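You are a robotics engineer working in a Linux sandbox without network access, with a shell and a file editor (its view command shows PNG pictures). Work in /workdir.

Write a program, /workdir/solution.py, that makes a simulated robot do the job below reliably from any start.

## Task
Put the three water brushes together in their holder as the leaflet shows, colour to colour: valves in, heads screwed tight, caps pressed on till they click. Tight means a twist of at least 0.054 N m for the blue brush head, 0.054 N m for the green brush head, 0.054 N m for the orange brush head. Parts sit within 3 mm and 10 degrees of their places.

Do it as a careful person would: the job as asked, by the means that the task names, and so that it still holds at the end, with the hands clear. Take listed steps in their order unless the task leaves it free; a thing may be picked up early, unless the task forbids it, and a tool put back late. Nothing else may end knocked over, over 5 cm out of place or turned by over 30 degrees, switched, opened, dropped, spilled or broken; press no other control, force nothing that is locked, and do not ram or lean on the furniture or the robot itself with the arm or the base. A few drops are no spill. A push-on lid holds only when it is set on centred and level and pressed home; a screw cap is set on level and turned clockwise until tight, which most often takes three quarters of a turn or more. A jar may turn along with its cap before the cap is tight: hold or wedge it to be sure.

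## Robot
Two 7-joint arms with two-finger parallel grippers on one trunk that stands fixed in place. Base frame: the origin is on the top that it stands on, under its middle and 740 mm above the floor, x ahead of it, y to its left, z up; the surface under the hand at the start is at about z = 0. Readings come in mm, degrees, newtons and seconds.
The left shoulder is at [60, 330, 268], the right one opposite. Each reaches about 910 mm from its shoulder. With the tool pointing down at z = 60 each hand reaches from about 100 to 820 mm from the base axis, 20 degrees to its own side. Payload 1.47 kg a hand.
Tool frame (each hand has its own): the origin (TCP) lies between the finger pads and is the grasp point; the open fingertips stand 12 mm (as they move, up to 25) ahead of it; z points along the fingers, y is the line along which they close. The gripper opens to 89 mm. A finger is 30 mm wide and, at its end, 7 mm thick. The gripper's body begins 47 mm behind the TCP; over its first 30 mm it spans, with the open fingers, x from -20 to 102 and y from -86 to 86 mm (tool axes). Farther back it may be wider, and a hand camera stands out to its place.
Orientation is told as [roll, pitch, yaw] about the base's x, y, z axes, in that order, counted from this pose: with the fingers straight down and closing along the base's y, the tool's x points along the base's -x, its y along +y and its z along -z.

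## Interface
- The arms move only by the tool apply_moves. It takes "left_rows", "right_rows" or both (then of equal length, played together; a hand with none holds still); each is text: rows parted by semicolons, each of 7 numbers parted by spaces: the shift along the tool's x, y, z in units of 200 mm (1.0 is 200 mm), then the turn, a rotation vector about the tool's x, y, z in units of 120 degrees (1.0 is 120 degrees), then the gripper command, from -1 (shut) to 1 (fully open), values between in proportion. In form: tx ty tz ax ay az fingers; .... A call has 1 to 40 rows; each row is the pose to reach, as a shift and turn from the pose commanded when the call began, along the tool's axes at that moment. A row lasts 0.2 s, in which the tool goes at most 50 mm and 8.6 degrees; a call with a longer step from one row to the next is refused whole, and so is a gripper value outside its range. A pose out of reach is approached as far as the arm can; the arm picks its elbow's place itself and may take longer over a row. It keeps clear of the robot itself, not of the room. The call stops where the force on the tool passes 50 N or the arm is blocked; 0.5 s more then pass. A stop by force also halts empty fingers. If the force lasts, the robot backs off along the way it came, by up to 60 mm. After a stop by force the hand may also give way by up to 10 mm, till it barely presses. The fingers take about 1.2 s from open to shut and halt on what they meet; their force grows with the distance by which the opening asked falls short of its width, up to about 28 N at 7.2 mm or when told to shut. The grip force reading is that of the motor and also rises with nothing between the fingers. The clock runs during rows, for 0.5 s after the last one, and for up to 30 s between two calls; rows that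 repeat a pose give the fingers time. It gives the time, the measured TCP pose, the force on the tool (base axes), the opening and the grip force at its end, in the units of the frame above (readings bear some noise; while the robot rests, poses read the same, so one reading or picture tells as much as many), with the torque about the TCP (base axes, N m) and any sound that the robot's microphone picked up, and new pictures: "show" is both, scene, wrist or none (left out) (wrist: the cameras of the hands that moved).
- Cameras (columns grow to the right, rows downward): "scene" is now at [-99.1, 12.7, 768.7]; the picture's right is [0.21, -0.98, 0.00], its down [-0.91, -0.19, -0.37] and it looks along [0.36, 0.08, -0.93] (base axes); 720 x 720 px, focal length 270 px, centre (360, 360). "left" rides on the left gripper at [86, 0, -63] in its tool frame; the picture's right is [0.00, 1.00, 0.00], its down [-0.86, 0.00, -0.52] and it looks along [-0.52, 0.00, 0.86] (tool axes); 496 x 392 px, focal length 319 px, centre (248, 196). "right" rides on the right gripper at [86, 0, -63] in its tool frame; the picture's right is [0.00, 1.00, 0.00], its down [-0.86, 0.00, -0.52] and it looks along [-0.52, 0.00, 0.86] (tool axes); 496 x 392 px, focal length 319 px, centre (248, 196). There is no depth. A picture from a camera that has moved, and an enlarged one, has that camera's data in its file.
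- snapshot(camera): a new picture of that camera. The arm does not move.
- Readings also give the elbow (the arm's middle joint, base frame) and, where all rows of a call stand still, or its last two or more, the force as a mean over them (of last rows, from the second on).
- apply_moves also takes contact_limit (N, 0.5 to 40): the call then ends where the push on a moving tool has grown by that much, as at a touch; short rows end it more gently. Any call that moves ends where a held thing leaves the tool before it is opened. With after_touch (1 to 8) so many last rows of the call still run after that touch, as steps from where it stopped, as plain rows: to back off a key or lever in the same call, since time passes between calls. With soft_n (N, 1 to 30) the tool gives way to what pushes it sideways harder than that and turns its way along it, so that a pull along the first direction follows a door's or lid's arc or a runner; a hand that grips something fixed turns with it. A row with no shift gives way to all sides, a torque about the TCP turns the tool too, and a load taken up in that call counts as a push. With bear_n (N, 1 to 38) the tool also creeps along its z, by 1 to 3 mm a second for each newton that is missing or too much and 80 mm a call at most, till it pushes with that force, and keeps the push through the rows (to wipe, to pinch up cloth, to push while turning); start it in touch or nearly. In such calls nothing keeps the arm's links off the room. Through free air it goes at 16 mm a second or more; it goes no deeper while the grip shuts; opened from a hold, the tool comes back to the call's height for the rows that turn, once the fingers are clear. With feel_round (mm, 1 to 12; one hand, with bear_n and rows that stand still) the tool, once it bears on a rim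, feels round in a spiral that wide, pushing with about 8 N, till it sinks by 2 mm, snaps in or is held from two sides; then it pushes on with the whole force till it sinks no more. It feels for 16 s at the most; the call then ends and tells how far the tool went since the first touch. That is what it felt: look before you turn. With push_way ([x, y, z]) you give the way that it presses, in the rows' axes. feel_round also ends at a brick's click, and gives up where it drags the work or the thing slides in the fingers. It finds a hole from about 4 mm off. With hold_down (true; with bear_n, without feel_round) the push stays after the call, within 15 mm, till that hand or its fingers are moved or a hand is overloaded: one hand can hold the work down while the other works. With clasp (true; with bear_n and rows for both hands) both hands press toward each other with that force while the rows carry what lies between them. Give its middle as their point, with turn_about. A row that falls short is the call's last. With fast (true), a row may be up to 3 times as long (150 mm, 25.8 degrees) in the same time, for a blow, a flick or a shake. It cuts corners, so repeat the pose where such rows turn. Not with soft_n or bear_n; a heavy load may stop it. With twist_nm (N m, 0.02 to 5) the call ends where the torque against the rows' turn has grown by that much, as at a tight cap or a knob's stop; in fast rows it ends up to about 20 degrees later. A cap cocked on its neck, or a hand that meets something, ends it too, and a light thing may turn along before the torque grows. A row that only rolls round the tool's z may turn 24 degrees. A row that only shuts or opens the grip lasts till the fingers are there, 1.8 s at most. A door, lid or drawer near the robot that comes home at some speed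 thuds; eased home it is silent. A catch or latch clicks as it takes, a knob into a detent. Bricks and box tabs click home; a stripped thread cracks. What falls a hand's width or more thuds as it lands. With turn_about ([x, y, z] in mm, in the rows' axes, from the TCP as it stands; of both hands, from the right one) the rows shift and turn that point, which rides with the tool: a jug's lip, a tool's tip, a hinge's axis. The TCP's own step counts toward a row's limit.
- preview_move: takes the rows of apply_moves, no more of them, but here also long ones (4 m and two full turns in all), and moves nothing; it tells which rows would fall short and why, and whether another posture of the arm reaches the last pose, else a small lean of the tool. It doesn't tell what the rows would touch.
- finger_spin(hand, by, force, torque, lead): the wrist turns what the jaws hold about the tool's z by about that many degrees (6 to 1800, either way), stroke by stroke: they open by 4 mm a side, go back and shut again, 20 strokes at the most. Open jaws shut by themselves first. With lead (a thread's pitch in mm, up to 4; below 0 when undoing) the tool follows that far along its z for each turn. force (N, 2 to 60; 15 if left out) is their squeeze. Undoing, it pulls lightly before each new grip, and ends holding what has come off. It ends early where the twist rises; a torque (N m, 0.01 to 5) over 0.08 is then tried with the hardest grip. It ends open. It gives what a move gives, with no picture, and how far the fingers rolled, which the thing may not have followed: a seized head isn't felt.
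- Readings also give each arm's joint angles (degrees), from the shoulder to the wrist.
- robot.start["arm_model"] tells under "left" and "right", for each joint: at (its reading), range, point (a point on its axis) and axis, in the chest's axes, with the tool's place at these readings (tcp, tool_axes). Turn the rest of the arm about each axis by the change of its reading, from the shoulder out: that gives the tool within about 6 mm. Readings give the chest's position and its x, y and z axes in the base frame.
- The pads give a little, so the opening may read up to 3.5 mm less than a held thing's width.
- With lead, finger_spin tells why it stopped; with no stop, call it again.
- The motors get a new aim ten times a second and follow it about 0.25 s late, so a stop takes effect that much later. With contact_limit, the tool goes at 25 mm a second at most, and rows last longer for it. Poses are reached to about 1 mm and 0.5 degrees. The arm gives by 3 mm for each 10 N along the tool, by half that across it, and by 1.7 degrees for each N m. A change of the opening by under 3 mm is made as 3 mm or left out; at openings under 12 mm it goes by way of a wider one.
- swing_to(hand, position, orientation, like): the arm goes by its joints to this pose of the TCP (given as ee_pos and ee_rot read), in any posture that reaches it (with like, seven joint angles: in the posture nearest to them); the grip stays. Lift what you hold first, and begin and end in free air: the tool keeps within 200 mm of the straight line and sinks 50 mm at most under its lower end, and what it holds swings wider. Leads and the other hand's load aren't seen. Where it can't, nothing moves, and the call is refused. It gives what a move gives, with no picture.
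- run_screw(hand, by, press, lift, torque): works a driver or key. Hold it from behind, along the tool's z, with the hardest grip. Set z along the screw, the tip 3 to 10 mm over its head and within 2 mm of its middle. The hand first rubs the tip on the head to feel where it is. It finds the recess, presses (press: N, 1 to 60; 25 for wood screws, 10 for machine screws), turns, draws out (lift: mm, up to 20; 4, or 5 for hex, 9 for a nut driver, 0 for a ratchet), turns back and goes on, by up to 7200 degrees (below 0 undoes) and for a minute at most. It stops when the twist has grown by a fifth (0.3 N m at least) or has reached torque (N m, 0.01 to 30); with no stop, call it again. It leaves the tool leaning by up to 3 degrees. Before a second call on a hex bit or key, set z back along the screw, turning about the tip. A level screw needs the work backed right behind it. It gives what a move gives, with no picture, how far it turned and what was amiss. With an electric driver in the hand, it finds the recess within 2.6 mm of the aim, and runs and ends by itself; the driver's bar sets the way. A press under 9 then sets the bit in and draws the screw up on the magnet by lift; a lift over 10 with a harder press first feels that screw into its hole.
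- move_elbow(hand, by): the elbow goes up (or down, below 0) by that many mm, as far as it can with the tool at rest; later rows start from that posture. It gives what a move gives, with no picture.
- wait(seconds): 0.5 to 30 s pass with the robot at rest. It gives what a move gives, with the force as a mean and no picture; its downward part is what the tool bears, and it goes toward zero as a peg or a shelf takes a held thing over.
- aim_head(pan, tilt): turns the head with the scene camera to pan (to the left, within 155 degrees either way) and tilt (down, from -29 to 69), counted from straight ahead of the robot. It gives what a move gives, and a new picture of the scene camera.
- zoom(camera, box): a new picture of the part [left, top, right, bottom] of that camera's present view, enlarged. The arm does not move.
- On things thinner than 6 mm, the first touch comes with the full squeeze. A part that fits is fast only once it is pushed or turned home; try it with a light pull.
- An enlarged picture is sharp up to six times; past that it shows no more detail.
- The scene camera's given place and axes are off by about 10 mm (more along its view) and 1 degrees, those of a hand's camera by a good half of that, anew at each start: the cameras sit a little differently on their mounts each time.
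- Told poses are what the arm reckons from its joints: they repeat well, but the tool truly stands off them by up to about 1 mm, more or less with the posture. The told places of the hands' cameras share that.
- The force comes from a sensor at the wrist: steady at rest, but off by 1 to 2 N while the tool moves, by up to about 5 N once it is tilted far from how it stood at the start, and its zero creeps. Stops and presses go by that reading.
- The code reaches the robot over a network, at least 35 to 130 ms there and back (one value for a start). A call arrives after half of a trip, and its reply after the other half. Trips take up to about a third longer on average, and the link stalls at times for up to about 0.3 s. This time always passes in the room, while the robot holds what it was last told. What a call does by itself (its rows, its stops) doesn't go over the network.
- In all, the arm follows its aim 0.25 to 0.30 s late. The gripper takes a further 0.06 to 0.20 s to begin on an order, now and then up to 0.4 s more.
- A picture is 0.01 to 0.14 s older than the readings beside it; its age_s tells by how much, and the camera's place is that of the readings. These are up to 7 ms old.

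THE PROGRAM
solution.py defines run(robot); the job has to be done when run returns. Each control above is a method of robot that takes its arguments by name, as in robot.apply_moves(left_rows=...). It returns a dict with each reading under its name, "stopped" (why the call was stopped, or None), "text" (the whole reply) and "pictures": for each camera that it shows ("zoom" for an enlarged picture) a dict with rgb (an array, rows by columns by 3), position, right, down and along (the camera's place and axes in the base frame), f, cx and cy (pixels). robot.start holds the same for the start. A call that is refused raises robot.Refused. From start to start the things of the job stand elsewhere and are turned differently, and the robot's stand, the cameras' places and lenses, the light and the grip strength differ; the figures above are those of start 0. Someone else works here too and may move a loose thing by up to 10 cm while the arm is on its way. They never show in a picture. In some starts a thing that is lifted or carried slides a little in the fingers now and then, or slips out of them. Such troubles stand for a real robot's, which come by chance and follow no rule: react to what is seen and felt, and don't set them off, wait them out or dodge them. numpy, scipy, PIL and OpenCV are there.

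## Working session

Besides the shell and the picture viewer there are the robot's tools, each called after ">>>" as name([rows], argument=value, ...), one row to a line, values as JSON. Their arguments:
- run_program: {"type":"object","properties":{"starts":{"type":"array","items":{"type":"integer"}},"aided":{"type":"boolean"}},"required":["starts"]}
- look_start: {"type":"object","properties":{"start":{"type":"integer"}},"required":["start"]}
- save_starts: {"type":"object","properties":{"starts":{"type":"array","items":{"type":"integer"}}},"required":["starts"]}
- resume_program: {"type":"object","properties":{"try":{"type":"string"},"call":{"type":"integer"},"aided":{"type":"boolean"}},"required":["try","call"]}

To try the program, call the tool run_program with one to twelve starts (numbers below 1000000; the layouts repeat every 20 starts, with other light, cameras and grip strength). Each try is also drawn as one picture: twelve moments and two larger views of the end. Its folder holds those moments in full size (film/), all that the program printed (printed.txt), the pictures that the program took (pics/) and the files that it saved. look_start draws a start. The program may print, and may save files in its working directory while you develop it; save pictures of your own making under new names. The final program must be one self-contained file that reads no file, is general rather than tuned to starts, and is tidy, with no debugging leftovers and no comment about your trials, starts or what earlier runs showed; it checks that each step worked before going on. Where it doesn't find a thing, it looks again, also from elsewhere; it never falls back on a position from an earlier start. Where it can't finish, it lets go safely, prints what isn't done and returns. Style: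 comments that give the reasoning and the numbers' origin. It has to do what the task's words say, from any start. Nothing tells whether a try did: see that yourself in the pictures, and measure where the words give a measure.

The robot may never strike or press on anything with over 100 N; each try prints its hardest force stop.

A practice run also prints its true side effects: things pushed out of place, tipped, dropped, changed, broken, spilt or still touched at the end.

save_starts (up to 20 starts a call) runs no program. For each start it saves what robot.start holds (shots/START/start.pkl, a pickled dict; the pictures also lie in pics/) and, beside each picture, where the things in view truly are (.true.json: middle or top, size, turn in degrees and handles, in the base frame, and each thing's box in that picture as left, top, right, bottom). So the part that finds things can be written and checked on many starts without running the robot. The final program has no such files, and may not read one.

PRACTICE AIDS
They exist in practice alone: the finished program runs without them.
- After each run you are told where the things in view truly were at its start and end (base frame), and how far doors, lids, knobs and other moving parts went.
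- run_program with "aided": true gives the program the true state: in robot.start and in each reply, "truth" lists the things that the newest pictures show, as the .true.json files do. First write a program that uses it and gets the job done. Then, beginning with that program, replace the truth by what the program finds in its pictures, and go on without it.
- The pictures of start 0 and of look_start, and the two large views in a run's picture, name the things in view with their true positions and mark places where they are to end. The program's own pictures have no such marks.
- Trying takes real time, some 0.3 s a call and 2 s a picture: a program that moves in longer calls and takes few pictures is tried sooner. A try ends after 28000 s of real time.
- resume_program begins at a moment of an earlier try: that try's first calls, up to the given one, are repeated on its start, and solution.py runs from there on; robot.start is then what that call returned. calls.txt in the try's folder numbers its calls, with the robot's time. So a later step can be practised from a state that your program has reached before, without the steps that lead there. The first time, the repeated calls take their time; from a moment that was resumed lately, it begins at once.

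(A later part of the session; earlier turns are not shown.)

>>> run_program(starts=[5011,6232,7453,8674,9895,1116,2337,3558,4779,5900], aided=false)

```text
start 5011: the program ran to its end; ended at 1600 s after 899 calls; force stops 0; side effects: none; picture: runs/034_start5011/film.png
truly, at the start (base frame, mm): blue brush barrel middle [256.0, 244.0, 8.0], turned -84.0 degrees; flow valve middle [431.0, 178.0, 9.0], turned -110.0 degrees; green brush barrel middle [325.0, 409.0, 8.0], turned -103.0 degrees; flow valve middle [459.0, -10.0, 9.0], turned -139.0 degrees; orange brush barrel middle [413.0, 329.0, 8.0], turned -68.0 degrees; flow valve middle [293.0, 185.0, 9.0], turned 158.0 degrees; blue brush head middle [311.0, -198.0, 8.0], turned -36.0 degrees; blue brush cap middle [413.0, 80.0, 10.0], turned 161.0 degrees; green brush head middle [422.0, -208.0, 8.0], turned -59.0 degrees; green brush cap middle [236.0, -37.0, 24.0], turned 147.0 degrees; orange brush head middle [484.0, 71.0, 8.0], turned 16.0 degrees; orange brush cap middle [355.0, -212.0, 10.0], turned -105.0 degrees; water brush leaflet middle [629.0, 178.0, 133.0], turned -89.0 degrees; peg board middle [270.0, 20.0, 11.0], turned -74.0 degrees; palette disc middle [385.0, -378.0, 18.0], turned -90.0 degrees
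truly, at the end (base frame, mm): blue brush barrel middle [365.0, 198.0, 56.0], turned 180.0 degrees; flow valve middle [365.0, 198.0, 104.0], turned 130.0 degrees; green brush barrel middle [365.0, 140.0, 56.0], turned -180.0 degrees; orange brush barrel middle [365.0, 82.0, 56.0], turned -2.0 degrees; flow valve middle [365.0, 140.0, 104.0], turned -103.0 degrees; blue brush head middle [365.0, 198.0, 120.0], turned -30.0 degrees; blue brush cap middle [365.0, 198.0, 133.0], turned -124.0 degrees; green brush head middle [365.0, 140.0, 120.0], turned 93.0 degrees; green brush cap middle [365.0, 140.0, 133.0], turned 110.0 degrees; orange brush head middle [365.0, 82.0, 120.0], turned -148.0 degrees; orange brush cap middle [365.0, 82.0, 133.0], turned -128.0 degrees
Done: orange barrel
Done: green barrel
Done: blue barrel
Done: valve of the orange brush
Done: valve of the green brush
Done: valve of the blue brush
Done: orange head
Done: green head
Done: blue head
Done: orange cap
Done: green cap
Done: blue cap
All three brushes are put together.

start 6232: the program ran to its end; ended at 1782 s after 1003 calls; force stops 0; side effects: none; picture: runs/034_start6232/film.png
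truly, at the start (base frame, mm): blue brush barrel middle [309.0, 395.0, 8.0], turned -100.0 degrees; flow valve middle [381.0, 246.0, 9.0], turned 10.0 degrees; green brush barrel middle [319.0, 481.0, 8.0], turned -56.0 degrees; flow valve middle [315.0, -175.0, 9.0], turned 90.0 degrees; orange brush barrel middle [202.0, 353.0, 8.0], turned -89.0 degrees; flow valve middle [366.0, 189.0, 9.0], turned 45.0 degrees; blue brush head middle [133.0, -124.0, 8.0], turned -146.0 degrees; blue brush cap middle [419.0, -21.0, 10.0], turned -88.0 degrees; green brush head middle [296.0, 291.0, 9.0], turned 81.0 degrees; green brush cap middle [391.0, 101.0, 10.0], turned -29.0 degrees; orange brush head middle [445.0, 145.0, 8.0], turned -175.0 degrees; orange brush cap middle [101.0, -59.0, 10.0], turned 113.0 degrees; water brush leaflet middle [578.0, 232.0, 133.0], turned -91.0 degrees; peg board middle [227.0, -49.0, 11.0], turned -108.0 degrees; palette disc middle [335.0, -328.0, 18.0], turned -90.0 degrees
truly, at the end (base frame, mm): blue brush barrel middle [315.0, 248.0, 56.0], turned 180.0 degrees; flow valve middle [315.0, 190.0, 104.0], turned -105.0 degrees; green brush barrel middle [315.0, 190.0, 56.0], turned 89.0 degrees; orange brush barrel middle [315.0, 132.0, 56.0], turned 0.0 degrees; flow valve middle [315.0, 248.0, 104.0], turned -38.0 degrees; blue brush head middle [315.0, 248.0, 120.0], turned -50.0 degrees; blue brush cap middle [315.0, 248.0, 133.0], turned -48.0 degrees; green brush head middle [315.0, 190.0, 120.0], turned -8.0 degrees; green brush cap middle [315.0, 190.0, 133.0], turned -59.0 degrees; orange brush head middle [315.0, 132.0, 120.0], turned -118.0 degrees; orange brush cap middle [315.0, 132.0, 133.0], turned 158.0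 degrees
Setback: the green head is not where it was
Done: orange barrel
Done: green barrel
Done: blue barrel
Done: valve of the orange brush
Done: valve of the green brush
Done: valve of the blue brush
Done: orange head
Done: green head
Done: blue head
Done: orange cap
Done: green cap
Done: blue cap
All three brushes are put together.

start 7453: the program ran to its end; ended at 2376 s after 1314 calls; force stops 0; side effects: none; picture: runs/034_start7453/film.png
truly, at the start (base frame, mm): blue brush barrel middle [310.0, 343.0, 8.0], turned -99.0 degrees; flow valve middle [267.0, 207.0, 9.0], turned -110.0 degrees; green brush barrel middle [352.0, 415.0, 8.0], turned -99.0 degrees; flow valve middle [452.0, 211.0, 9.0], turned -68.0 degrees; orange brush barrel middle [412.0, 285.0, 8.0], turned -100.0 degrees; blue brush head middle [238.0, 89.0, 8.0], turned 35.0 degrees; blue brush cap middle [208.0, 43.0, 10.0], turned -60.0 degrees; green brush head middle [472.0, 108.0, 8.0], turned 69.0 degrees; green brush cap middle [420.0, 85.0, 10.0], turned 98.0 degrees; orange brush head middle [319.0, 110.0, 8.0], turned 23.0 degrees; orange brush cap middle [207.0, 157.0, 10.0], turned 4.0 degrees; water brush leaflet middle [618.0, 125.0, 133.0], turned -91.0 degrees; peg board middle [345.0, -75.0, 11.0], turned -90.0 degrees
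truly, at the end (base frame, mm): blue brush barrel middle [365.0, 198.0, 56.0], turned 179.0 degrees; flow valve middle [365.0, 140.0, 104.0], turned -58.0 degrees; green brush barrel middle [365.0, 140.0, 56.0], turned 178.0 degrees; flow valve middle [365.0, 198.0, 104.0], turned -12.0 degrees; orange brush barrel middle [365.0, 82.0, 56.0], turned 0.0 degrees; flow valve middle [365.0, 82.0, 104.0], turned -49.0 degrees; blue brush head middle [365.0, 198.0, 120.0], turned -54.0 degrees; blue brush cap middle [365.0, 198.0, 133.0], turned -28.0 degrees; green brush head middle [365.0, 140.0, 120.0], turned 89.0 degrees; green brush cap middle [365.0, 140.0, 133.0], turned 140.0 degrees; orange brush head middle [365.0, 82.0, 120.0], turned 174.0 degrees; orange brush cap middle [365.0, 82.0, 133.0], turned -129.0 degrees
Setback: the fingers met something on their way to the green head
Setback: the fingers met something on their way to the green head
Done: orange barrel
Done: green barrel
Done: blue barrel
Setback: the fingers did not shut on the valve of the orange brush as they should
Done: valve of the orange brush
Done: valve of the green brush
Done: valve of the blue brush
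Done: orange head
Done: green head
Done: blue head
Done: orange cap
Done: green cap
Done: blue cap
All three brushes are put together.

start 8674: the program ran to its end; ended at 2080 s after 1070 calls; force stops 0; side effects: none; picture: runs/034_start8674/film.png
truly, at the start (base frame, mm): blue brush barrel middle [190.0, 350.0, 8.0], turned -103.0 degrees; flow valve middle [86.0, 154.0, 9.0], turned -57.0 degrees; green brush barrel middle [295.0, 419.0, 8.0], turned -86.0 degrees; flow valve middle [319.0, 58.0, 9.0], turned -140.0 degrees; orange brush barrel middle [175.0, 299.0, 8.0], turned -97.0 degrees; flow valve middle [319.0, 158.0, 9.0], turned 15.0 degrees; blue brush head middle [112.0, -177.0, 8.0], turned -131.0 degrees; blue brush cap middle [397.0, 24.0, 10.0], turned 22.0 degrees; green brush head middle [147.0, 150.0, 8.0], turned -177.0 degrees; green brush cap middle [151.0, 41.0, 10.0], turned 85.0 degrees; orange brush head middle [201.0, -215.0, 8.0], turned -109.0 degrees; orange brush cap middle [158.0, 198.0, 10.0], turned 15.0 degrees; water brush leaflet middle [531.0, 189.0, 133.0], turned -90.0 degrees; peg board middle [245.0, -75.0, 11.0], turned -90.0 degrees
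truly, at the end (base frame, mm): blue brush barrel middle [265.0, 198.0, 56.0], turned 178.0 degrees; flow valve middle [265.0, 197.0, 104.0], turned -72.0 degrees; green brush barrel middle [265.0, 140.0, 56.0], turned 0.0 degrees; flow valve middle [319.0, 58.0, 9.0], turned -140.0 degrees; orange brush barrel middle [265.0, 75.0, 48.0], turned 2.0 degrees; flow valve middle [264.0, 140.0, 104.0], turned -92.0 degrees; blue brush head middle [265.0, 198.0, 120.0], turned -97.0 degrees; blue brush cap middle [265.0, 198.0, 133.0], turned -43.0 degrees; green brush head middle [265.0, 140.0, 120.0], turned -150.0 degrees; green brush cap middle [265.0, 140.0, 133.0], turned -103.0 degrees; orange brush head middle [201.0, -215.0, 8.0], turned -109.0 degrees; orange brush cap middle [158.0, 198.0, 10.0], turned 15.0 degrees
Setback: the orange barrel has not stayed in its place
Setback: the fingers cannot get at the orange barrel
Setback: the fingers cannot get at the orange barrel
Setback: the fingers cannot get at the orange barrel
Setback: the orange barrel is not where it was
Done: green barrel
Done: blue barrel
Setback: not to be seen: orange barrel
Setback: the fingers cannot get at the orange barrel
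Setback: the fingers cannot get at the orange barrel
Setback: the fingers cannot get at the orange barrel
Setback: the fingers cannot get at the orange barrel
Done: valve of the green brush
Done: valve of the blue brush
Done: green head
Done: blue head
Done: green cap
Done: blue cap
Not done: orange barrel, valve of the orange brush, orange head, orange cap

start 9895: the program ran to its end; ended at 1722 s after 955 calls; force stops 0; side effects: none; picture: runs/034_start9895/film.png
truly, at the start (base frame, mm): blue brush barrel middle [239.0, 255.0, 8.0], turned -93.0 degrees; flow valve middle [433.0, -165.0, 9.0], turned -73.0 degrees; green brush barrel middle [273.0, 416.0, 8.0], turned -64.0 degrees; orange brush barrel middle [273.0, 329.0, 8.0], turned -116.0 degrees; flow valve middle [436.0, 85.0, 9.0], turned -12.0 degrees; blue brush head middle [413.0, 183.0, 8.0], turned -168.0 degrees; blue brush cap middle [455.0, 163.0, 10.0], turned -173.0 degrees; green brush head middle [197.0, -47.0, 22.0], turned 143.0 degrees; green brush cap middle [322.0, 132.0, 10.0], turned -15.0 degrees; orange brush head middle [222.0, 186.0, 8.0], turned -140.0 degrees; orange brush cap middle [113.0, -104.0, 10.0], turned -148.0 degrees; water brush leaflet middle [609.0, 185.0, 133.0], turned -90.0 degrees; peg board middle [229.0, -47.0, 11.0], turned -114.0 degrees
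truly, at the end (base frame, mm): blue brush barrel middle [365.0, 198.0, 56.0], turned 180.0 degrees; green brush barrel middle [365.0, 140.0, 56.0], turned 180.0 degrees; flow valve middle [365.0, 82.0, 104.0], turned 136.0 degrees; orange brush barrel middle [365.0, 82.0, 56.0], turned -91.0 degrees; flow valve middle [365.0, 139.0, 104.0], turned 44.0 degrees; blue brush head middle [365.0, 198.0, 120.0], turned -30.0 degrees; blue brush cap middle [365.0, 198.0, 133.0], turned -27.0 degrees; green brush head middle [366.0, 139.0, 120.0], turned 90.0 degrees; green brush cap middle [366.0, 139.0, 133.0], turned -176.0 degrees; orange brush head middle [366.0, 81.0, 120.0], turned -151.0 degrees; orange brush cap middle [366.0, 81.0, 133.0], turned -149.0 degrees
Done: orange barrel
Done: green barrel
Done: blue barrel
Done: valve of the orange brush
Done: valve of the green brush
Done: valve of the blue brush
Done: orange head
Done: green head
Done: blue head
Done: orange cap
Done: green cap
Done: blue cap
All three brushes are put together.

start 1116: the program ran to its end; ended at 1682 s after 955 calls; force stops 0; side effects: none; picture: runs/034_start1116/film.png
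truly, at the start (base frame, mm): blue brush barrel middle [262.0, 394.0, 8.0], turned -98.0 degrees; flow valve middle [339.0, 275.0, 9.0], turned 82.0 degrees; flow valve middle [359.0, 87.0, 9.0], turned 0.0 degrees; orange brush barrel middle [243.0, 348.0, 8.0], turned -86.0 degrees; blue brush head middle [207.0, 147.0, 8.0], turned -175.0 degrees; blue brush cap middle [234.0, 297.0, 10.0], turned 158.0 degrees; green brush head middle [206.0, 202.0, 8.0], turned 138.0 degrees; green brush cap middle [205.0, -62.0, 24.0], turned 100.0 degrees; orange brush head middle [143.0, -139.0, 8.0], turned -136.0 degrees; orange brush cap middle [293.0, 303.0, 10.0], turned -159.0 degrees; water brush leaflet middle [506.0, 210.0, 133.0], turned -86.0 degrees; peg board middle [181.0, -34.0, 11.0], turned -91.0 degrees
truly, at the end (base frame, mm): blue brush barrel middle [265.0, 248.0, 56.0], turned 179.0 degrees; flow valve middle [265.0, 132.0, 104.0], turned -36.0 degrees; green brush barrel middle [265.0, 190.0, 56.0], turned 180.0 degrees; flow valve middle [266.0, 190.0, 104.0], turned 54.0 degrees; orange brush barrel middle [265.0, 132.0, 56.0], turned 0.0 degrees; flow valve middle [265.0, 249.0, 104.0], turned -108.0 degrees; blue brush head middle [265.0, 248.0, 120.0], turned -31.0 degrees; blue brush cap middle [266.0, 248.0, 133.0], turned -30.0 degrees; green brush head middle [265.0, 190.0, 120.0], turned 126.0 degrees; green brush cap middle [265.0, 190.0, 133.0], turned -40.0 degrees; orange brush head middle [265.0, 132.0, 120.0], turned 157.0 degrees; orange brush cap middle [265.0, 132.0, 133.0], turned -146.0 degrees
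Done: orange barrel
Done: green barrel
Done: blue barrel
Done: valve of the orange brush
Done: valve of the green brush
Done: valve of the blue brush
Done: orange head
Done: green head
Done: blue head
Setback: there is no clear way for the arm
Done: orange cap
Done: green cap
Done: blue cap
All three brushes are put together.

start 2337: the program ran to its end; ended at 2095 s after 1073 calls; force stops 0; side effects: none; picture: runs/034_start2337/film.png
truly, at the start (base frame, mm): blue brush barrel middle [351.0, 346.0, 8.0], turned -81.0 degrees; flow valve middle [326.0, 238.0, 9.0], turned 10.0 degrees; green brush barrel middle [404.0, 443.0, 8.0], turned -73.0 degrees; flow valve middle [229.0, 78.0, 9.0], turned 43.0 degrees; orange brush barrel middle [322.0, 283.0, 8.0], turned -76.0 degrees; flow valve middle [177.0, 61.0, 9.0], turned 90.0 degrees; blue brush head middle [278.0, 62.0, 8.0], turned 6.0 degrees; blue brush cap middle [262.0, 200.0, 10.0], turned -53.0 degrees; green brush head middle [432.0, 251.0, 8.0], turned 36.0 degrees; green brush cap middle [437.0, 171.0, 10.0], turned 120.0 degrees; orange brush head middle [236.0, -177.0, 8.0], turned -153.0 degrees; orange brush cap middle [308.0, 164.0, 10.0], turned 107.0 degrees; water brush leaflet middle [582.0, 82.0, 133.0], turned -88.0 degrees; peg board middle [315.0, -85.0, 11.0], turned -86.0 degrees
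truly, at the end (base frame, mm): blue brush barrel middle [365.0, 198.0, 56.0], turned 179.0 degrees; green brush barrel middle [365.0, 140.0, 56.0], turned 180.0 degrees; orange brush barrel middle [365.0, 82.0, 56.0], turned -1.0 degrees; blue brush head middle [366.0, 198.0, 120.0], turned -40.0 degrees; blue brush cap middle [366.0, 198.0, 133.0], turned -70.0 degrees; green brush head middle [365.0, 140.0, 120.0], turned 103.0 degrees; green brush cap middle [365.0, 140.0, 133.0], turned 111.0 degrees; orange brush head middle [365.0, 83.0, 120.0], turned 149.0 degrees; orange brush cap middle [365.0, 83.0, 133.0], turned -148.0 degrees
Done: orange barrel
Done: green barrel
Done: blue barrel
Done: valve of the orange brush
Done: valve of the green brush
Done: valve of the blue brush
Done: orange head
Done: green head
Done: blue head
Done: orange cap
Done: green cap
Setback: the blue cap has slipped out of the fingers
Done: blue cap
All three brushes are put together.

start 3558: the program ran to its end; ended at 1454 s after 857 calls; force stops 0; side effects: none; picture: runs/034_start3558/film.png
truly, at the start (base frame, mm): flow valve middle [370.0, -220.0, 9.0], turned -129.0 degrees; green brush barrel middle [435.0, 350.0, 8.0], turned -53.0 degrees; flow valve middle [232.0, -65.0, 9.0], turned -113.0 degrees; orange brush barrel middle [439.0, 213.0, 8.0], turned -67.0 degrees; flow valve middle [330.0, -215.0, 9.0], turned 120.0 degrees; blue brush head middle [482.0, 54.0, 8.0], turned 15.0 degrees; blue brush cap middle [474.0, -108.0, 10.0], turned -143.0 degrees; green brush head middle [463.0, 192.0, 8.0], turned -24.0 degrees; green brush cap middle [217.0, -168.0, 10.0], turned -164.0 degrees; orange brush cap middle [238.0,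 -118.0, 10.0], turned -8.0 degrees; peg board middle [345.0, -75.0, 11.0], turned -90.0 degrees; water brush leaflet middle [635.0, 101.0, 133.0], turned -93.0 degrees; palette disc middle [385.0, -378.0, 18.0], turned -90.0 degrees
truly, at the end (base frame, mm): blue brush barrel middle [365.0, 198.0, 56.0], turned 180.0 degrees; green brush barrel middle [365.0, 140.0, 56.0], turned 179.0 degrees; orange brush barrel middle [365.0, 82.0, 56.0], turned -90.0 degrees; blue brush head middle [365.0, 198.0, 120.0], turned -66.0 degrees; blue brush cap middle [365.0, 198.0, 133.0], turned 113.0 degrees; green brush head middle [366.0, 140.0, 120.0], turned 129.0 degrees; green brush cap middle [366.0, 140.0, 133.0], turned -69.0 degrees; orange brush head middle [365.0, 83.0, 120.0], turned -150.0 degrees; orange brush cap middle [365.0, 83.0, 133.0], turned 170.0 degrees
Done: orange barrel
Done: green barrel
Done: blue barrel
Done: valve of the orange brush
Done: valve of the green brush
Done: valve of the blue brush
Done: orange head
Done: green head
Done: blue head
Done: orange cap
Done: green cap
Done: blue cap
All three brushes are put together.

start 4779: the program ran to its end; ended at 1585 s after 900 calls; force stops 0; side effects: none; picture: runs/034_start4779/film.png
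truly, at the start (base frame, mm): blue brush barrel middle [435.0, 327.0, 8.0], turned -124.0 degrees; flow valve middle [316.0, 229.0, 9.0], turned 95.0 degrees; green brush barrel middle [352.0, 439.0, 8.0], turned -76.0 degrees; flow valve middle [217.0, 193.0, 9.0], turned 159.0 degrees; orange brush barrel middle [410.0, 289.0, 8.0], turned -119.0 degrees; flow valve middle [260.0, 91.0, 9.0], turned 177.0 degrees; blue brush head middle [471.0, -13.0, 8.0], turned 64.0 degrees; blue brush cap middle [486.0, 78.0, 10.0], turned -150.0 degrees; green brush head middle [210.0, -43.0, 8.0], turned -71.0 degrees; green brush cap middle [246.0, -177.0, 10.0], turned 21.0 degrees; orange brush head middle [328.0, -213.0, 8.0], turned 74.0 degrees; orange brush cap middle [483.0, 273.0, 10.0], turned -86.0 degrees; water brush leaflet middle [632.0, 123.0, 133.0], turned -93.0 degrees; peg board middle [335.0, -79.0, 11.0], turned -89.0 degrees; palette disc middle [385.0, -378.0, 18.0], turned -90.0 degrees
truly, at the end (base frame, mm): blue brush barrel middle [365.0, 198.0, 56.0], turned 179.0 degrees; flow valve middle [365.0, 140.0, 104.0], turned -72.0 degrees; green brush barrel middle [365.0, 140.0, 56.0], turned 180.0 degrees; flow valve middle [364.0, 198.0, 104.0], turned -152.0 degrees; orange brush barrel middle [365.0, 82.0, 56.0], turned -91.0 degrees; flow valve middle [365.0, 82.0, 104.0], turned -88.0 degrees; blue brush head middle [365.0, 198.0, 120.0], turned -13.0 degrees; blue brush cap middle [365.0, 198.0, 133.0], turned 112.0 degrees; green brush head middle [365.0, 140.0, 120.0], turned -9.0 degrees; green brush cap middle [365.0, 140.0, 133.0], turned -26.0 degrees; orange brush head middle [365.0, 82.0, 120.0], turned -152.0 degrees;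 orange brush cap middle [365.0, 82.0, 133.0], turned 140.0 degrees
Done: orange barrel
Done: green barrel
Done: blue barrel
Done: valve of the orange brush
Done: valve of the green brush
Done: valve of the blue brush
Done: orange head
Done: green head
Done: blue head
Done: orange cap
Done: green cap
Done: blue cap
All three brushes are put together.

start 5900: the program ran to its end; ended at 2259 s after 1262 calls; force stops 0; side effects: none; picture: runs/034_start5900/film.png
truly, at the start (base frame, mm): blue brush barrel middle [120.0, 201.0, 8.0], turned -74.0 degrees; flow valve middle [79.0, -19.0, 9.0], turned 126.0 degrees; green brush barrel middle [263.0, 361.0, 8.0], turned -78.0 degrees; flow valve middle [326.0, 46.0, 9.0], turned -53.0 degrees; orange brush barrel middle [311.0, 247.0, 8.0], turned -76.0 degrees; flow valve middle [61.0, -76.0, 9.0], turned -156.0 degrees; blue brush head middle [143.0, -76.0, 8.0], turned -44.0 degrees; blue brush cap middle [212.0, 137.0, 10.0], turned 36.0 degrees; green brush head middle [187.0, -188.0, 22.0], turned -111.0 degrees; green brush cap middle [167.0, 4.0, 10.0], turned -167.0 degrees; orange brush head middle [382.0, -213.0, 8.0], turned -158.0 degrees; orange brush cap middle [161.0, 123.0, 10.0], turned -146.0 degrees; water brush leaflet middle [498.0, 149.0, 133.0], turned -83.0 degrees; peg board middle [245.0, -122.0, 11.0], turned -91.0 degrees
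truly, at the end (base frame, mm): blue brush barrel middle [265.0, 148.0, 56.0], turned -91.0 degrees; flow valve middle [265.0, 90.0, 104.0], turned 125.0 degrees; green brush barrel middle [265.0, 90.0, 56.0], turned -180.0 degrees; flow valve middle [265.0, 32.0, 104.0], turned -42.0 degrees; orange brush barrel middle [265.0, 32.0, 56.0], turned 179.0 degrees; flow valve middle [265.0, 148.0, 104.0], turned -174.0 degrees; blue brush head middle [265.0, 148.0, 120.0], turned -31.0 degrees; blue brush cap middle [265.0, 148.0, 133.0], turned 7.0 degrees; green brush head middle [265.0, 90.0, 120.0], turned 10.0 degrees; green brush cap middle [265.0, 90.0, 133.0], turned -127.0 degrees; orange brush head middle [265.0, 32.0, 120.0], turned -130.0 degrees; orange brush cap middle [265.0, 32.0, 133.0], turned -153.0 degrees
Done: orange barrel
Setback: the green barrel does not go in
Done: green barrel
Done: blue barrel
Done: valve of the orange brush
Done: valve of the green brush
Done: valve of the blue brush
Done: orange head
Done: green head
Done: blue head
Done: orange cap
Done: green cap
Done: blue cap
All three brushes are put together.
```

```bash
cd /workdir; cmp solution.py dev/final_2.py; ls runs/034_start8674 runs/034_start8674/pics | head -30; cat dev/seq.py; head -c 1500 runs/034_start8674/calls.txt
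```

```text
runs/034_start8674:
calls.txt
film
film.png
pics
printed.txt
solution.py

runs/034_start8674/pics:
000_left.json
000_left.png
000_right.json
000_right.png
000_scene.json
000_scene.png
006_left.json
006_left.png
010_left.json
010_left.png
015_left.json
015_left.png
019_left.json
019_left.png
024_right.json
024_right.png
028_right.json
028_right.png
032_right.json
032_right.png
036_right.json
# seq.py RUN : compact sequence of calls of an un-aided try (a=apply, s=swing, Z=zoom, P=snapshot) with picture names
import sys,os,re
d='/workdir/runs/'+sys.argv[1]
calls=[l.split() for l in open(d+'/calls.txt')]
pics=sorted((f for f in os.listdir(d+'/pics') if f.endswith('png') and not f.startswith('000')),key=lambda f:int(f.split('_')[0]))
a,b=(float(x) for x in sys.argv[2:4])
k=0;out=''
for c in calls:
    n,t,m=int(c[0]),float(c[1]),c[3]
    s={'apply_moves':'a','swing_to':'s'}.get(m,'?')
    if m in('zoom','snapshot'): s=f' [{n}@{t:.0f} {pics[k][:-4]}] ' if k<len(pics) else 'Z'; k+=1
    if a<=t<=b: out+=s
print(out,len(pics),k)
1 3.8 s swing_to
2 4.8 s apply_moves
3 6.5 s swing_to
4 7.3 s apply_moves
5 7.4 s snapshot
6 8.4 s apply_moves
7 10.1 s swing_to
8 10.9 s apply_moves
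9 10.9 s snapshot
10 12.1 s apply_moves
11 13.8 s swing_to
12 14.6 s apply_moves
13 14.6 s snapshot
14 15.7 s apply_moves
15 17.6 s swing_to
16 17.7 s snapshot
17 20.2 s swing_to
18 23.5 s swing_to
19 24.3 s apply_moves
20 24.4 s snapshot
21 25.4 s apply_moves
22 29.2 s swing_to
23 29.3 s snapshot
24 33.5 s swing_to
25 34.3 s apply_moves
26 34.4 s snapshot
27 35.4 s apply_moves
28 37.7 s swing_to
29 38.5 s apply_moves
30 38.5 s snapshot
31 70.4 s swing_to
32 72.4 s swing_to
33 72.5 s zoom
34 76.6 s swing_to
35 76.7 s zoom
36 80.8 s swing_to
37 83.9 s swing_to
38 84.0 s zoom
39 88.6 s swing_to
40 88.7 s zoom
41 94.0 s swing_to
42 94.0 s zoom
43 102.0 s swing_to
44 102.1 s zoom
45 104.3 s swing_to
46 105.7 s swing_to
47 105.7 s zoom
48 111.2 s swing_to
49 111.3 s zoom
50 114.5 s swing_to
51 117.0 s swing_to
52 117.1 s zoom
53 126.9 s swing_to
54 129.6 s swing_to
55 129.7 s zoom
56 143.7 s swing_to
57 149.4 s swing_to
58 151.1 s swing_to
59 152.8 s swing_to
60 154.4 s swing_to
61 156.0 s swing_to
62 157.6 s swing_to
63 159.3 s swing_to
64 161.0 s swing_to
65 163.2 s swing_to
66 164.4 s apply_moves
67 164.5 s zoom
68 167.7 s apply_moves
69 176.5 s swing_to
70 178.7 s swing_to
71 180.4 s swing_to
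72 182.9 s swing_to
73 185.3 s swing_to
74 188.9 s swing_to
75 188.9 s zoom
76 192.6 s swing_to
77 195.2 s swing_to
78 195.2 s zoom
79 198.
```

View /workdir/runs/034_start8674/film.png

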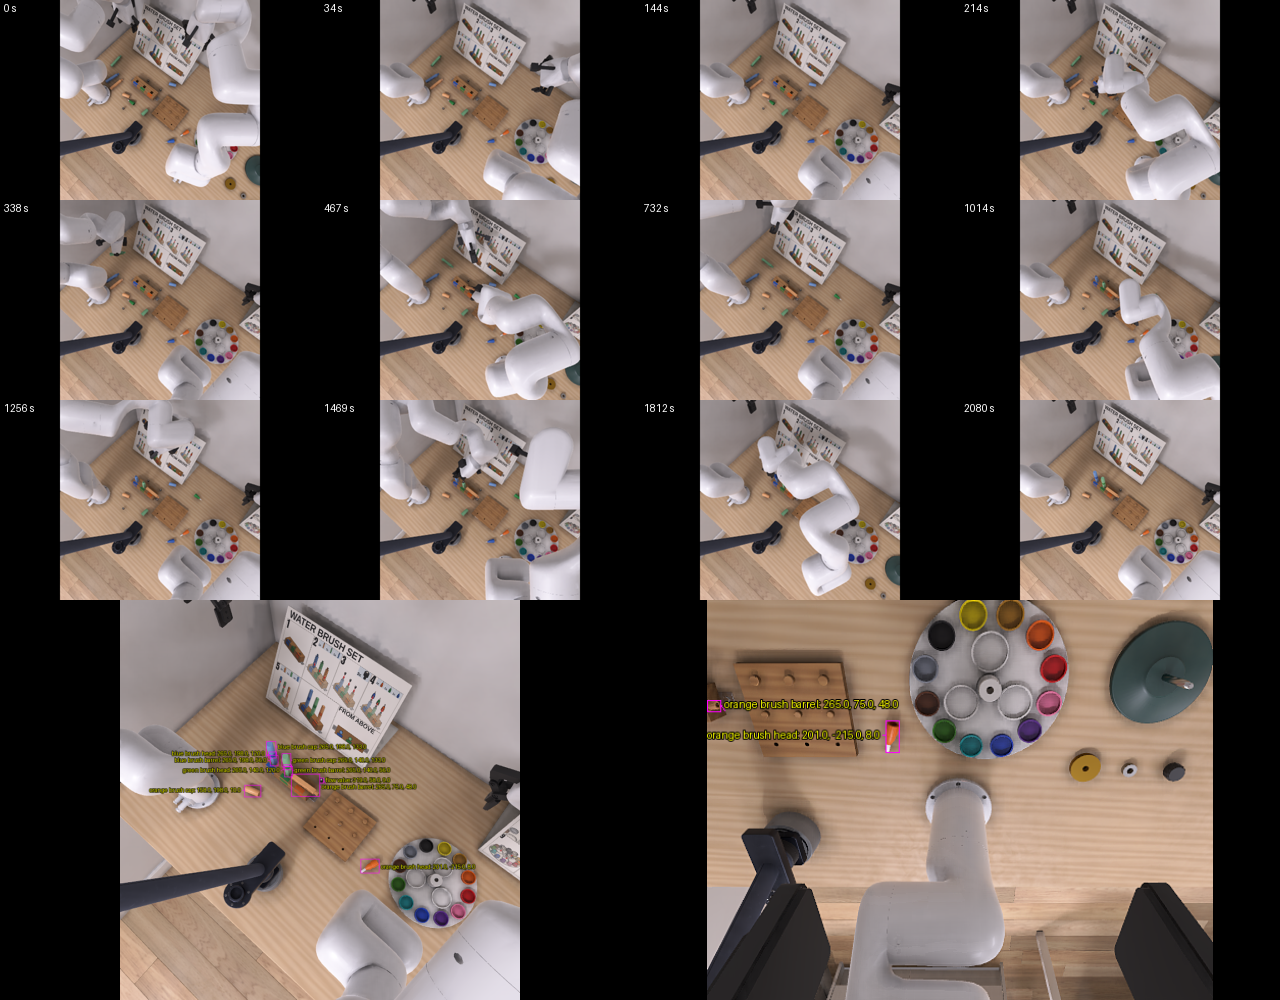

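```bash
cd /workdir; python dev/seq.py 034_start8674 330 720; cat dev/mont.py; cat runs/034_start8674/printed.txt | head -5
```

```text
ssaaaaass [131@354 157_zoom] ss [134@360 161_zoom] sssssa [141@374 168_zoom] a [143@375 170_zoom] aaaaaaassssaaaaas [161@406 190_zoom] ss [164@412 193_zoom] ssa [168@421 198_zoom] a [170@422 200_zoom] aaaaaaaaassssssssssa [191@452 222_zoom] a [193@453 224_zoom] aasa [198@460 229_zoom]  [199@460 230_zoom] a [201@462 232_zoom]  [202@462 233_zoom] aaaaaaaaaaaaaaaaaaaaaaaaaaaaaaaaaaaaasaasss [246@528 280_zoom] s [248@532 282_left] s [250@535 284_left] s [252@538 286_left] s [254@540 288_left] sas [258@549 293_right] s [260@553 295_right] s [262@557 297_right] s [264@560 299_right] s [266@570 301_zoom] s [268@574 303_zoom] ss [271@589 307_left] s [273@592 309_left] s [275@595 311_left] s [277@597 313_left] ss [280@604 316_right] s [282@608 318_right] s [284@612 320_right] s [286@613 322_right] s [288@623 325_zoom] s [290@628 327_zoom] sss [294@643 331_left] s [296@646 333_left] s [298@649 335_left] s [300@651 337_left] ss [303@658 341_right] s [305@662 343_right] s [307@667 345_right] s [309@669 347_right] s [311@678 349_zoom] ss [314@684 352_zoom] s [316@691 354_zoom] s [318@695 357_zoom] s [320@703 359_zoom] s [322@707 361_zoom] s [324@715 363_zoom] s [326@720 365_zoom]  254 254
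import sys
from PIL import Image, ImageDraw
import os
out=sys.argv[1]; cols=int(sys.argv[2]); fs=sys.argv[3:]
sc=float(os.environ.get('SC','1'))
ims=[Image.open(f).convert('RGB') for f in fs]
ims=[i.resize((int(i.width*sc),int(i.height*sc)),Image.LANCZOS) for i in ims]
w=max(i.width for i in ims); h=max(i.height for i in ims)
M=Image.new('RGB',(w*cols,h*((len(ims)+cols-1)//cols)))
for k,i in enumerate(ims):
    ImageDraw.Draw(i).text((3,3),os.path.basename(fs[k]),fill=(255,255,0))
    M.paste(i,((k%cols)*w,(k//cols)*h))
M.save(out)
Setback: the orange barrel has not stayed in its place
Setback: the fingers cannot get at the orange barrel
Setback: the fingers cannot get at the orange barrel
Setback: the fingers cannot get at the orange barrel
Setback: the orange barrel is not where it was
```

```bash
cd /workdir; cat src/h_hand.py
```

```text
# ---------------------------------------------------------------------------------------------------
# Moving and looking with one hand
# ---------------------------------------------------------------------------------------------------

ELBOW_GAP = 30.0  # the robot picks the elbow's place itself, and knows nothing of the walls
LOOK_ASIDE = 25.0  # two pictures from this far to either side give the depth to a few tenths of a mm


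class Hand:
    """One arm with its gripper and camera. Both hands share the dict of the latest readings."""

    def __init__(self, robot, name, readings, world):
        self.robot, self.name, self.readings, self.world = robot, name, readings, world
        self.arm = Arm(robot.start, name)
        self.other = None
        # The pose and the opening that were asked for last.
        self.aim, self.order = self.tool, min(round(self.opening), FULL_OPENING)
        self.held, self.in_hand = None, None  # the part in the fingers, and its pose in the tool frame
        self.way_out = None  # the pose to go back to while the fingers are down between things
        self.dead_ends = np.zeros((0, 7))  # postures to which no way was found
        self.heard = ""  # the sounds during this hand's moves, since it was last cleared
        self.camera_error = np.eye(4)  # the camera's true pose in its told frame
        self.camera_offsets = collections.deque(maxlen=8)
        self.table_tint = np.zeros(2, np.float32)
        # An idle hand waits high in front of its own shoulder, where the other arm does not need to come.
        home = frame(self.arm.shoulder * (1, 1.03, 0) + (250, 0, 480), -UP, (1, 0, 0))
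        postures, reached = self.arm.solve(home, self.arm.seeds(home))
        self.home = postures[np.where(reached, self.arm.strain(postures), np.inf).argmin()]

    def read(self, key):
        return np.array(self.readings[f"{self.name}_{key}"], float)

    @property
    def tool(self):
        return pose(Rotation.from_euler("xyz", self.read("ee_rot"), degrees=True).as_matrix() @ TOOL_DOWN,
                    self.read("ee_pos"))

    @property
    def q(self):
        return np.radians(self.read("joint angles"))

    @property
    def opening(self):
        return float(self.read("grip_width"))

    def call(self, method, towards=None, **arguments):
        """One order to the robot; a refusal, or a stop that was not asked for, is a setback."""
        try:
            reply = getattr(self.robot, method)(**arguments)
        except self.robot.Refused as refusal:
            raise Refusal(f"the robot refused {method}: {refusal}") from None
        self.readings.update(reply)
        self.heard += str(reply.get("heard", ""))
        if towards is not None:
            self.follow_aim(towards, reply.get("stopped"))
        if self.held is not None and self.opening < 2 * self.held.shape.radius - 4.5:  # the pads give 3.5 mm
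            part, self.held = self.held, None
            raise Setback(f"the {part} has slipped out of the fingers")
        if reply.get("stopped") and "asked" not in reply["stopped"]:
            raise Setback(reply["stopped"])
        return reply

    def follow_aim(self, goal, stopped):
        """Rows count from the pose last commanded. The tool scatters round it by 0.3 mm, so it is kept track of."""
        way, tool = inverse(self.aim) @ goal, self.tool
        if stopped and "row's line" in stopped:
            share = (inverse(self.aim) @ tool)[:3, 3] @ way[:3, 3] / (way[:3, 3] @ way[:3, 3] + 1e-9)
            goal = self.aim @ shift(*share * way[:3, 3]) @ turn(*share * rotation_vector(way))
        elif stopped:
            goal = tool
        miss = inverse(goal) @ tool
        self.aim = goal if np.linalg.norm(np.r_[miss[:3, 3], rotation_vector(miss)]) < 2.5 else tool

    # Checking postures

    def load(self, opening=None):
        """The gripper and what it holds, as balls in the tool frame."""
        balls = gripper_balls(self.opening if opening is None else opening)
        if self.held is not None:
            balls = np.vstack([balls, carry_balls(self.in_hand, self.held.shape.balls)])
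        return balls

    def body(self, q=None):
        tool, upper, lower = self.arm.balls((self.q if q is None else q)[None])
        return np.vstack([upper[0], lower[0], carry_balls(tool[0], thinned(self.load()))])

    def screens(self, own=False):
        """What of this arm hides things from the other camera, or from its own: (boxes, balls)."""
        tool, balls = self.tool, gripper_balls(self.opening)
        balls = balls[(balls[:, 3] > 6) & (balls[:, 3] < (20 if own else np.inf))]
        _, upper, lower = self.arm.balls(self.q[None])
        return ([(tool @ place, half) for place, half in finger_boxes(self.opening)],
                np.vstack([carry_balls(tool, balls), upper[0], lower[0]]))

    def link_room(self, q, load, other):
        """How far the links stay from the room, and the whole arm from itself and from the other arm."""
        tool, upper, lower = self.arm.balls(q)
        gripper = carry_balls(tool, thinned(load))
        room = self.world.clearance(lower)
        # The upper arm stands on the table and can meet nothing low; only the walls count for it.
        for balls, gap in ((upper, 0), (upper[:, 8:], ELBOW_GAP), (lower[:, :4], ELBOW_GAP)):
            room = np.minimum(room, (self.world.walls - balls[..., :2] - balls[..., 3:]).min((1, 2)) - gap)
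        moving = np.concatenate([upper[:, 4:], lower, gripper], 1)
        room = np.minimum(room, gap_between(moving, other) - self.world.arm_gap)
        # These are about the least gaps within the arm at which the robot still finds a way for a swing.
        own = np.minimum(gap_between(gripper, upper), gap_between(lower[:, -6:], upper) - 15)
        own = np.minimum(own, gap_between(gripper[:, gripper[0, :, 3] < 40], lower[:, :10]) + 5)
        return np.minimum(room, own / 3)

    def room(self, q, opening=None):
        """The clearance of the whole arm, with what it holds. The links, drawn amply, need a third as much."""
        load = self.load(opening)
        return np.minimum(3 * self.link_room(q, load, self.other.body()),
                          self.world.clearance(carry_balls(self.arm.forward(q)[0], load), self.held))

    def postures(self, poses, load, other=None, least_room=0.0):
        """The easiest posture from which straight moves lead through all these poses, and its cost.

        The other arm is taken to be parked, unless its balls are given.
        """
        start, reached = self.arm.solve(poses[0], self.arm.seeds(poses[0]))
        start = q = start[reached & (np.abs(start[:, None] - self.dead_ends).max(-1) > 0.5).all(1)]
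        cost, other = np.zeros(len(q)), self.other.body(self.other.home) if other is None else other
        for goal in poses:
            if np.isinf(cost).all():
                return None, np.inf
            after, reached = self.arm.solve(goal, q, rounds=8)
            room = self.link_room(after, load, other)
            strain = self.arm.strain(after) + np.maximum(0, 1 - room / 30) * 2
            # Joints that race during a short move betray a singular posture.
            strain += np.maximum(0, np.abs(after - q).max(1) - 0.45) * 6
            cost, q = np.maximum(cost, np.where(reached & (room > least_room), strain, np.inf)), after
        return (None, np.inf) if np.isinf(cost).all() else (start[cost.argmin()], cost.min())

    # Moving

    def line(self, goal, step=40.0, degrees=8.0, rest=0, **limit):
        """Go straight to a pose and rest there for some rows; gives whether a limit stopped the move."""
        way = inverse(self.aim) @ goal
        move, spin = way[:3, 3], rotation_vector(way)
        count = int(np.clip(np.ceil(max(np.linalg.norm(move) / step, np.linalg.norm(spin) / degrees)), 1, 40 - rest))
        shares = np.minimum(np.arange(1, count + rest + 1) / count, 1)
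        self.check_links([self.aim @ shift(*move * t) @ turn(*spin * t) for t in np.linspace(0, 1, 6)[1:]])
        rows = ";".join(" ".join(f"{v:.5f}" for v in (*move * t / 200, *spin * t / 120,
                                                       2 * self.order / FULL_OPENING - 1)) for t in shares)
        return bool(self.call("apply_moves", goal, **{f"{self.name}_rows": rows}, **limit)["stopped"])

    def check_links(self, poses):
        """Foresee the links on the way through these poses: the robot, like solve, turns its joints least."""
        path = [self.q[None]]
        for goal in poses:
            path.append(self.arm.solve(goal, path[-1], rounds=4)[0])
        room = self.link_room(np.vstack(path), self.load(), self.other.body())
        if room.min() < min(room[0] - 3, -12):  # the gaps that are kept have 12 mm to spare
            raise DeadEnd("the arm would come too near to something")

    def reach(self, goal, **options):
        """Go straight to a pose, and make sure of being there: each stop lets the commanded pose creep a little."""
        for allowed in (0.9, 2):
            self.line(goal, rest=1, **options)
            if np.linalg.norm(self.tool[:3, 3] - goal[:3, 3]) < allowed:
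                return
            self.aim = pose(self.aim[:3, :3], self.tool[:3, 3])
        raise Setback("the arm falls short of its aim")

    def grip(self, opening):
        self.order = float(np.clip(opening, 0, FULL_OPENING))
        self.call("apply_moves", **{f"{self.name}_rows": f"0 0 0 0 0 0 {2 * self.order / FULL_OPENING - 1:.4f}"})

    def route(self, goal):
        """Postures that lead to the goal by straight lines in joint space, with as much room as can be had.

        Trees of such lines grow from both ends till they meet: towards raised postures, then at random.
        """
        ends, chance = np.array([self.q, goal]), np.random.default_rng(0)
        end_room, tools = self.room(ends), self.arm.forward(ends)[0]
        raised = np.vstack([self.arm.solve(shift(z=z) @ tools, ends)[0] for z in (70, 160, 260)])
        between = raised[2:4].mean(0)
        near = between + chance.normal(0, 0.45, (30, 7))
        far = raised[chance.integers(6, size=240)] + chance.normal(0, 1, (240, 7)) * chance.uniform(0.3, 1, (240, 1))
        targets = np.vstack([between, raised, self.home, near, far])
        targets = np.clip(targets, *(self.arm.ease + np.radians((9, -9))).T)

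        def stretch(a, b):
            """How far it is clear from a towards b."""
            path = np.linspace(a, b, 3 + int(np.abs(a - b).max() / 0.07))
            # Where an end has less room than is wanted, the room has to grow as the arm leaves it.
            excused = (end_room - 2 + 2 * wanted * np.abs(path[:, None] - ends).max(-1)).min(1)
            return path[np.cumprod(self.room(path[1:]) >= np.minimum(wanted, excused[1:])).sum()]

        def grow(tree, target):
            branch = min(tree, key=lambda one: np.linalg.norm(one[-1] - target))
            tree.append(branch + [stretch(branch[-1], target)])
            return tree[-1][-1]

        def shortened(way):
            last = len(way) - 1
            leap = next(k for k in range(last, 0, -1) if k == 1 or np.allclose(stretch(way[0], way[k]), way[k]))
            return [way[leap]] + (shortened(way[leap:]) if leap < last else [])

        # swing_to ends some degrees off the posture asked, which takes up to 12 mm.
        for wanted, tries in ((25, 40), (12, len(targets))) if end_room[1] > 0 else ():
            trees = [[[ends[0]]], [[goal]]]
            for k, target in enumerate([goal, *targets[:tries]]):
                tip = grow(trees[k % 2], target)
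                if np.allclose(grow(trees[1 - k % 2], tip), tip):
                    return shortened(trees[0][-1] + trees[1][-1][-2::-1])
        raise DeadEnd("there is no clear way for the arm")

    def withdrawn(self, q, opening=None, way=UP):
        """The posture on this way from q from which the arm can swing: 30 mm clear, or as clear as may be."""
        tools = np.array([shift(*far * way) for far in range(0, 150, 20)]) @ self.arm.tool_at(q)
        postures, reached = self.arm.solve(tools, np.tile(q, (len(tools), 1)), rounds=12)
        room = self.room(postures, opening)
        open_way = np.cumprod(reached & np.isfinite(self.arm.strain(postures)) & (room > min(room[0], 8) - 2)) > 0
        return postures[np.where(open_way, np.minimum(room, 30), -np.inf).argmax()] if open_way.any() else q

    def back_out(self):
        goal, self.way_out = self.way_out, None
        if goal is not None:
            with contextlib.suppress(DeadEnd):  # then the next journey begins by rising as far as there is room
                self.line(goal, step=12)

    def swing(self, goal, retries=2):
        """Swing straight in joint space; gives whether the arm has come out in this posture.

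        The robot takes another way where the tool would stray 200 mm from its line or sag by 50 mm, and it
        tips a held thing evenly from the first slant to the last. So the way is halved till the pieces stay
        within half of those limits and 1.5 degrees of that slant. It is also halved if the robot refuses.
        """
        path, change = np.linspace(self.q, goal, 9), (np.abs(goal - self.q) * (1, 1, 1, 1, 1, 1, 0.4)).max()
        tools = self.arm.forward(path)[0]
        tcp, up = tools[:, :3, 3], tools[:, 2, :3]
        strays = np.linalg.norm(tcp - np.linspace(tcp[0], tcp[-1], 9), axis=1).max()
        slants = np.degrees(np.linalg.norm(up - unit(np.linspace(up[0], up[-1], 9)), axis=1).max())
        if (change > 1.1 or strays > 100 or tcp[[0, -1], 2].min() - tcp[:, 2].min() > 25
                or (self.held is not None and slants > 1.5)):
            return self.swing(path[4], retries) and self.swing(goal, retries)
        if change > 0.01:
            angles = Rotation.from_matrix(tools[-1, :3, :3] @ TOOL_DOWN).as_euler("xyz", degrees=True)
            try:
                self.call("swing_to", towards=tools[-1], hand=self.name, position=tcp[-1].tolist(),
                          orientation=angles.tolist(), like=np.degrees(goal).tolist())
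            except Refusal:
                if not retries:
                    raise
                return self.swing(path[4], retries - 1) and self.swing(goal, retries - 1)
        return np.abs(goal - self.q).max() < 0.4

    def travel(self, goal, opening=None):
        """Rise, set the opening of an empty hand in free air, swing over a posture, and sink to it."""
        self.back_out()
        self.glide(self.withdrawn(self.q, max(self.opening, opening or 0)))
        if opening is not None and abs(opening - self.order) > 0.5:
            self.grip(opening)
        above = self.withdrawn(goal)
        for _ in range(4):  # an arm that comes out of a swing otherwise than planned needs a new route
            if all(self.swing(via) for via in self.route(above)) or self.distance_from(above) < 55:
                break
        else:
            raise Setback("the arm does not take the posture that was planned")
        self.glide(goal)

    def glide(self, q):
        tool = self.arm.tool_at(q)
        if np.linalg.norm(tool[:3, 3] - self.tool[:3, 3]) > 8:
            self.line(tool, step=25)

    def distance_from(self, q):
        """Postures are compared by their shape, as with the upper arm upright quite different angles give the same."""
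        return np.linalg.norm(self.body(q) - self.body(), axis=1).max()

    def park(self):
        if self.distance_from(self.home) > 30:
            self.travel(self.home)

    def clear_the_way(self):
        """Park the other arm. If this one hems it in, this one leaves first; at worst they pass more closely."""
        for gap, hands in itertools.product((ARM_GAP, 33, 15), ([self.other], [self, self.other])):
            self.world.arm_gap = gap
            try:
                with contextlib.suppress(Setback):
                    for hand in hands:
                        hand.park()
                    return
            finally:
                self.world.arm_gap = ARM_GAP
        raise Setback("the arms are in each other's way")

    def go_to(self, goal, opening=None):
        self.clear_the_way()
        try:
            self.travel(goal, opening)
        except (DeadEnd, Refusal):
            self.dead_ends = np.vstack([self.dead_ends, goal])
            raise

    # Looking

    def viewpoint(self, eye, target, other=None):
        """A posture that puts the camera at eye and aims it at target, with open fingers, and its cost."""
        load, best = gripper_balls(FULL_OPENING), (None, np.inf)
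        for azimuth in range(0, 360, 30):
            tool = frame(eye, np.subtract(target, eye), heading(azimuth + 1)) @ inverse(CAMERA_MOUNT)
            if self.world.clearance(carry_balls(tool, load)) > 15:
                q, cost = self.postures([tool], load, other, least_room=9)
                if q is not None:
                    cost += 0.15 * np.abs(q - self.q).sum() + 2 * (1 + tool[2, 2])
                    best = min(best, (q, cost), key=lambda option: option[1])
        return best

    def look_both_ways(self, around):
        """Enlarged pictures from either side of where the hand is, as far as there is room; it ends there again."""
        middle, pictures = self.aim, []
        for side in (1, -1):
            tools = middle @ np.array([shift(y=side * LOOK_ASIDE * share) for share in (0, 1 / 3, 2 / 3, 1)])
            postures, reached = self.arm.solve(tools, np.tile(self.q, (4, 1)), rounds=6)
            free = np.cumprod((reached & (self.room(postures) > 4))[1:]).sum()
            self.line(tools[free], step=25, rest=1)
            pictures.append(self.picture(around))
        self.line(middle, step=25)
        return pictures

    def camera_place(self, told):
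        """A picture's told place, moved to agree with the told poses of the tool, in which the hand is steered.

        The two stand 1 to 2 mm apart. The picture's own is the less noisy, so only the mean offset is taken off.
        """
        reckoned = self.tool @ CAMERA_MOUNT
        self.camera_offsets.append(np.r_[(reckoned - told)[:3, 3], rotation_vector(reckoned @ inverse(told))])
        offset = np.mean(self.camera_offsets, 0)
        return pose((turn(*offset[3:]) @ told)[:3, :3], told[:3, 3] + offset[:3])

    def picture(self, around=None):
        """A picture; given some points, an enlarged one that shows them all."""
        if around is None:
            return Picture(self.call("snapshot", camera=self.name)["pictures"][self.name], self)
        whole = self.robot.start["pictures"][self.name]
        size = np.array(whole["rgb"].shape[1::-1])
        seen = carry(inverse(self.tool @ CAMERA_MOUNT @ self.camera_error), around)
        pixels = seen[:, :2] / np.maximum(seen[:, 2:], 1) * whole["f"] + size / 2
        half = size / 2 * np.clip((np.ptp(pixels, axis=0) / size).max(), 1 / 6, 1)  # sharp up to six times
        middle = np.clip((pixels.min(0) + pixels.max(0)) / 2, half, size - half)
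        box = np.round([*(middle - half), *(middle + half)]).tolist()
        return Picture(self.call("zoom", camera=self.name, box=box)["pictures"]["zoom"], self)
```

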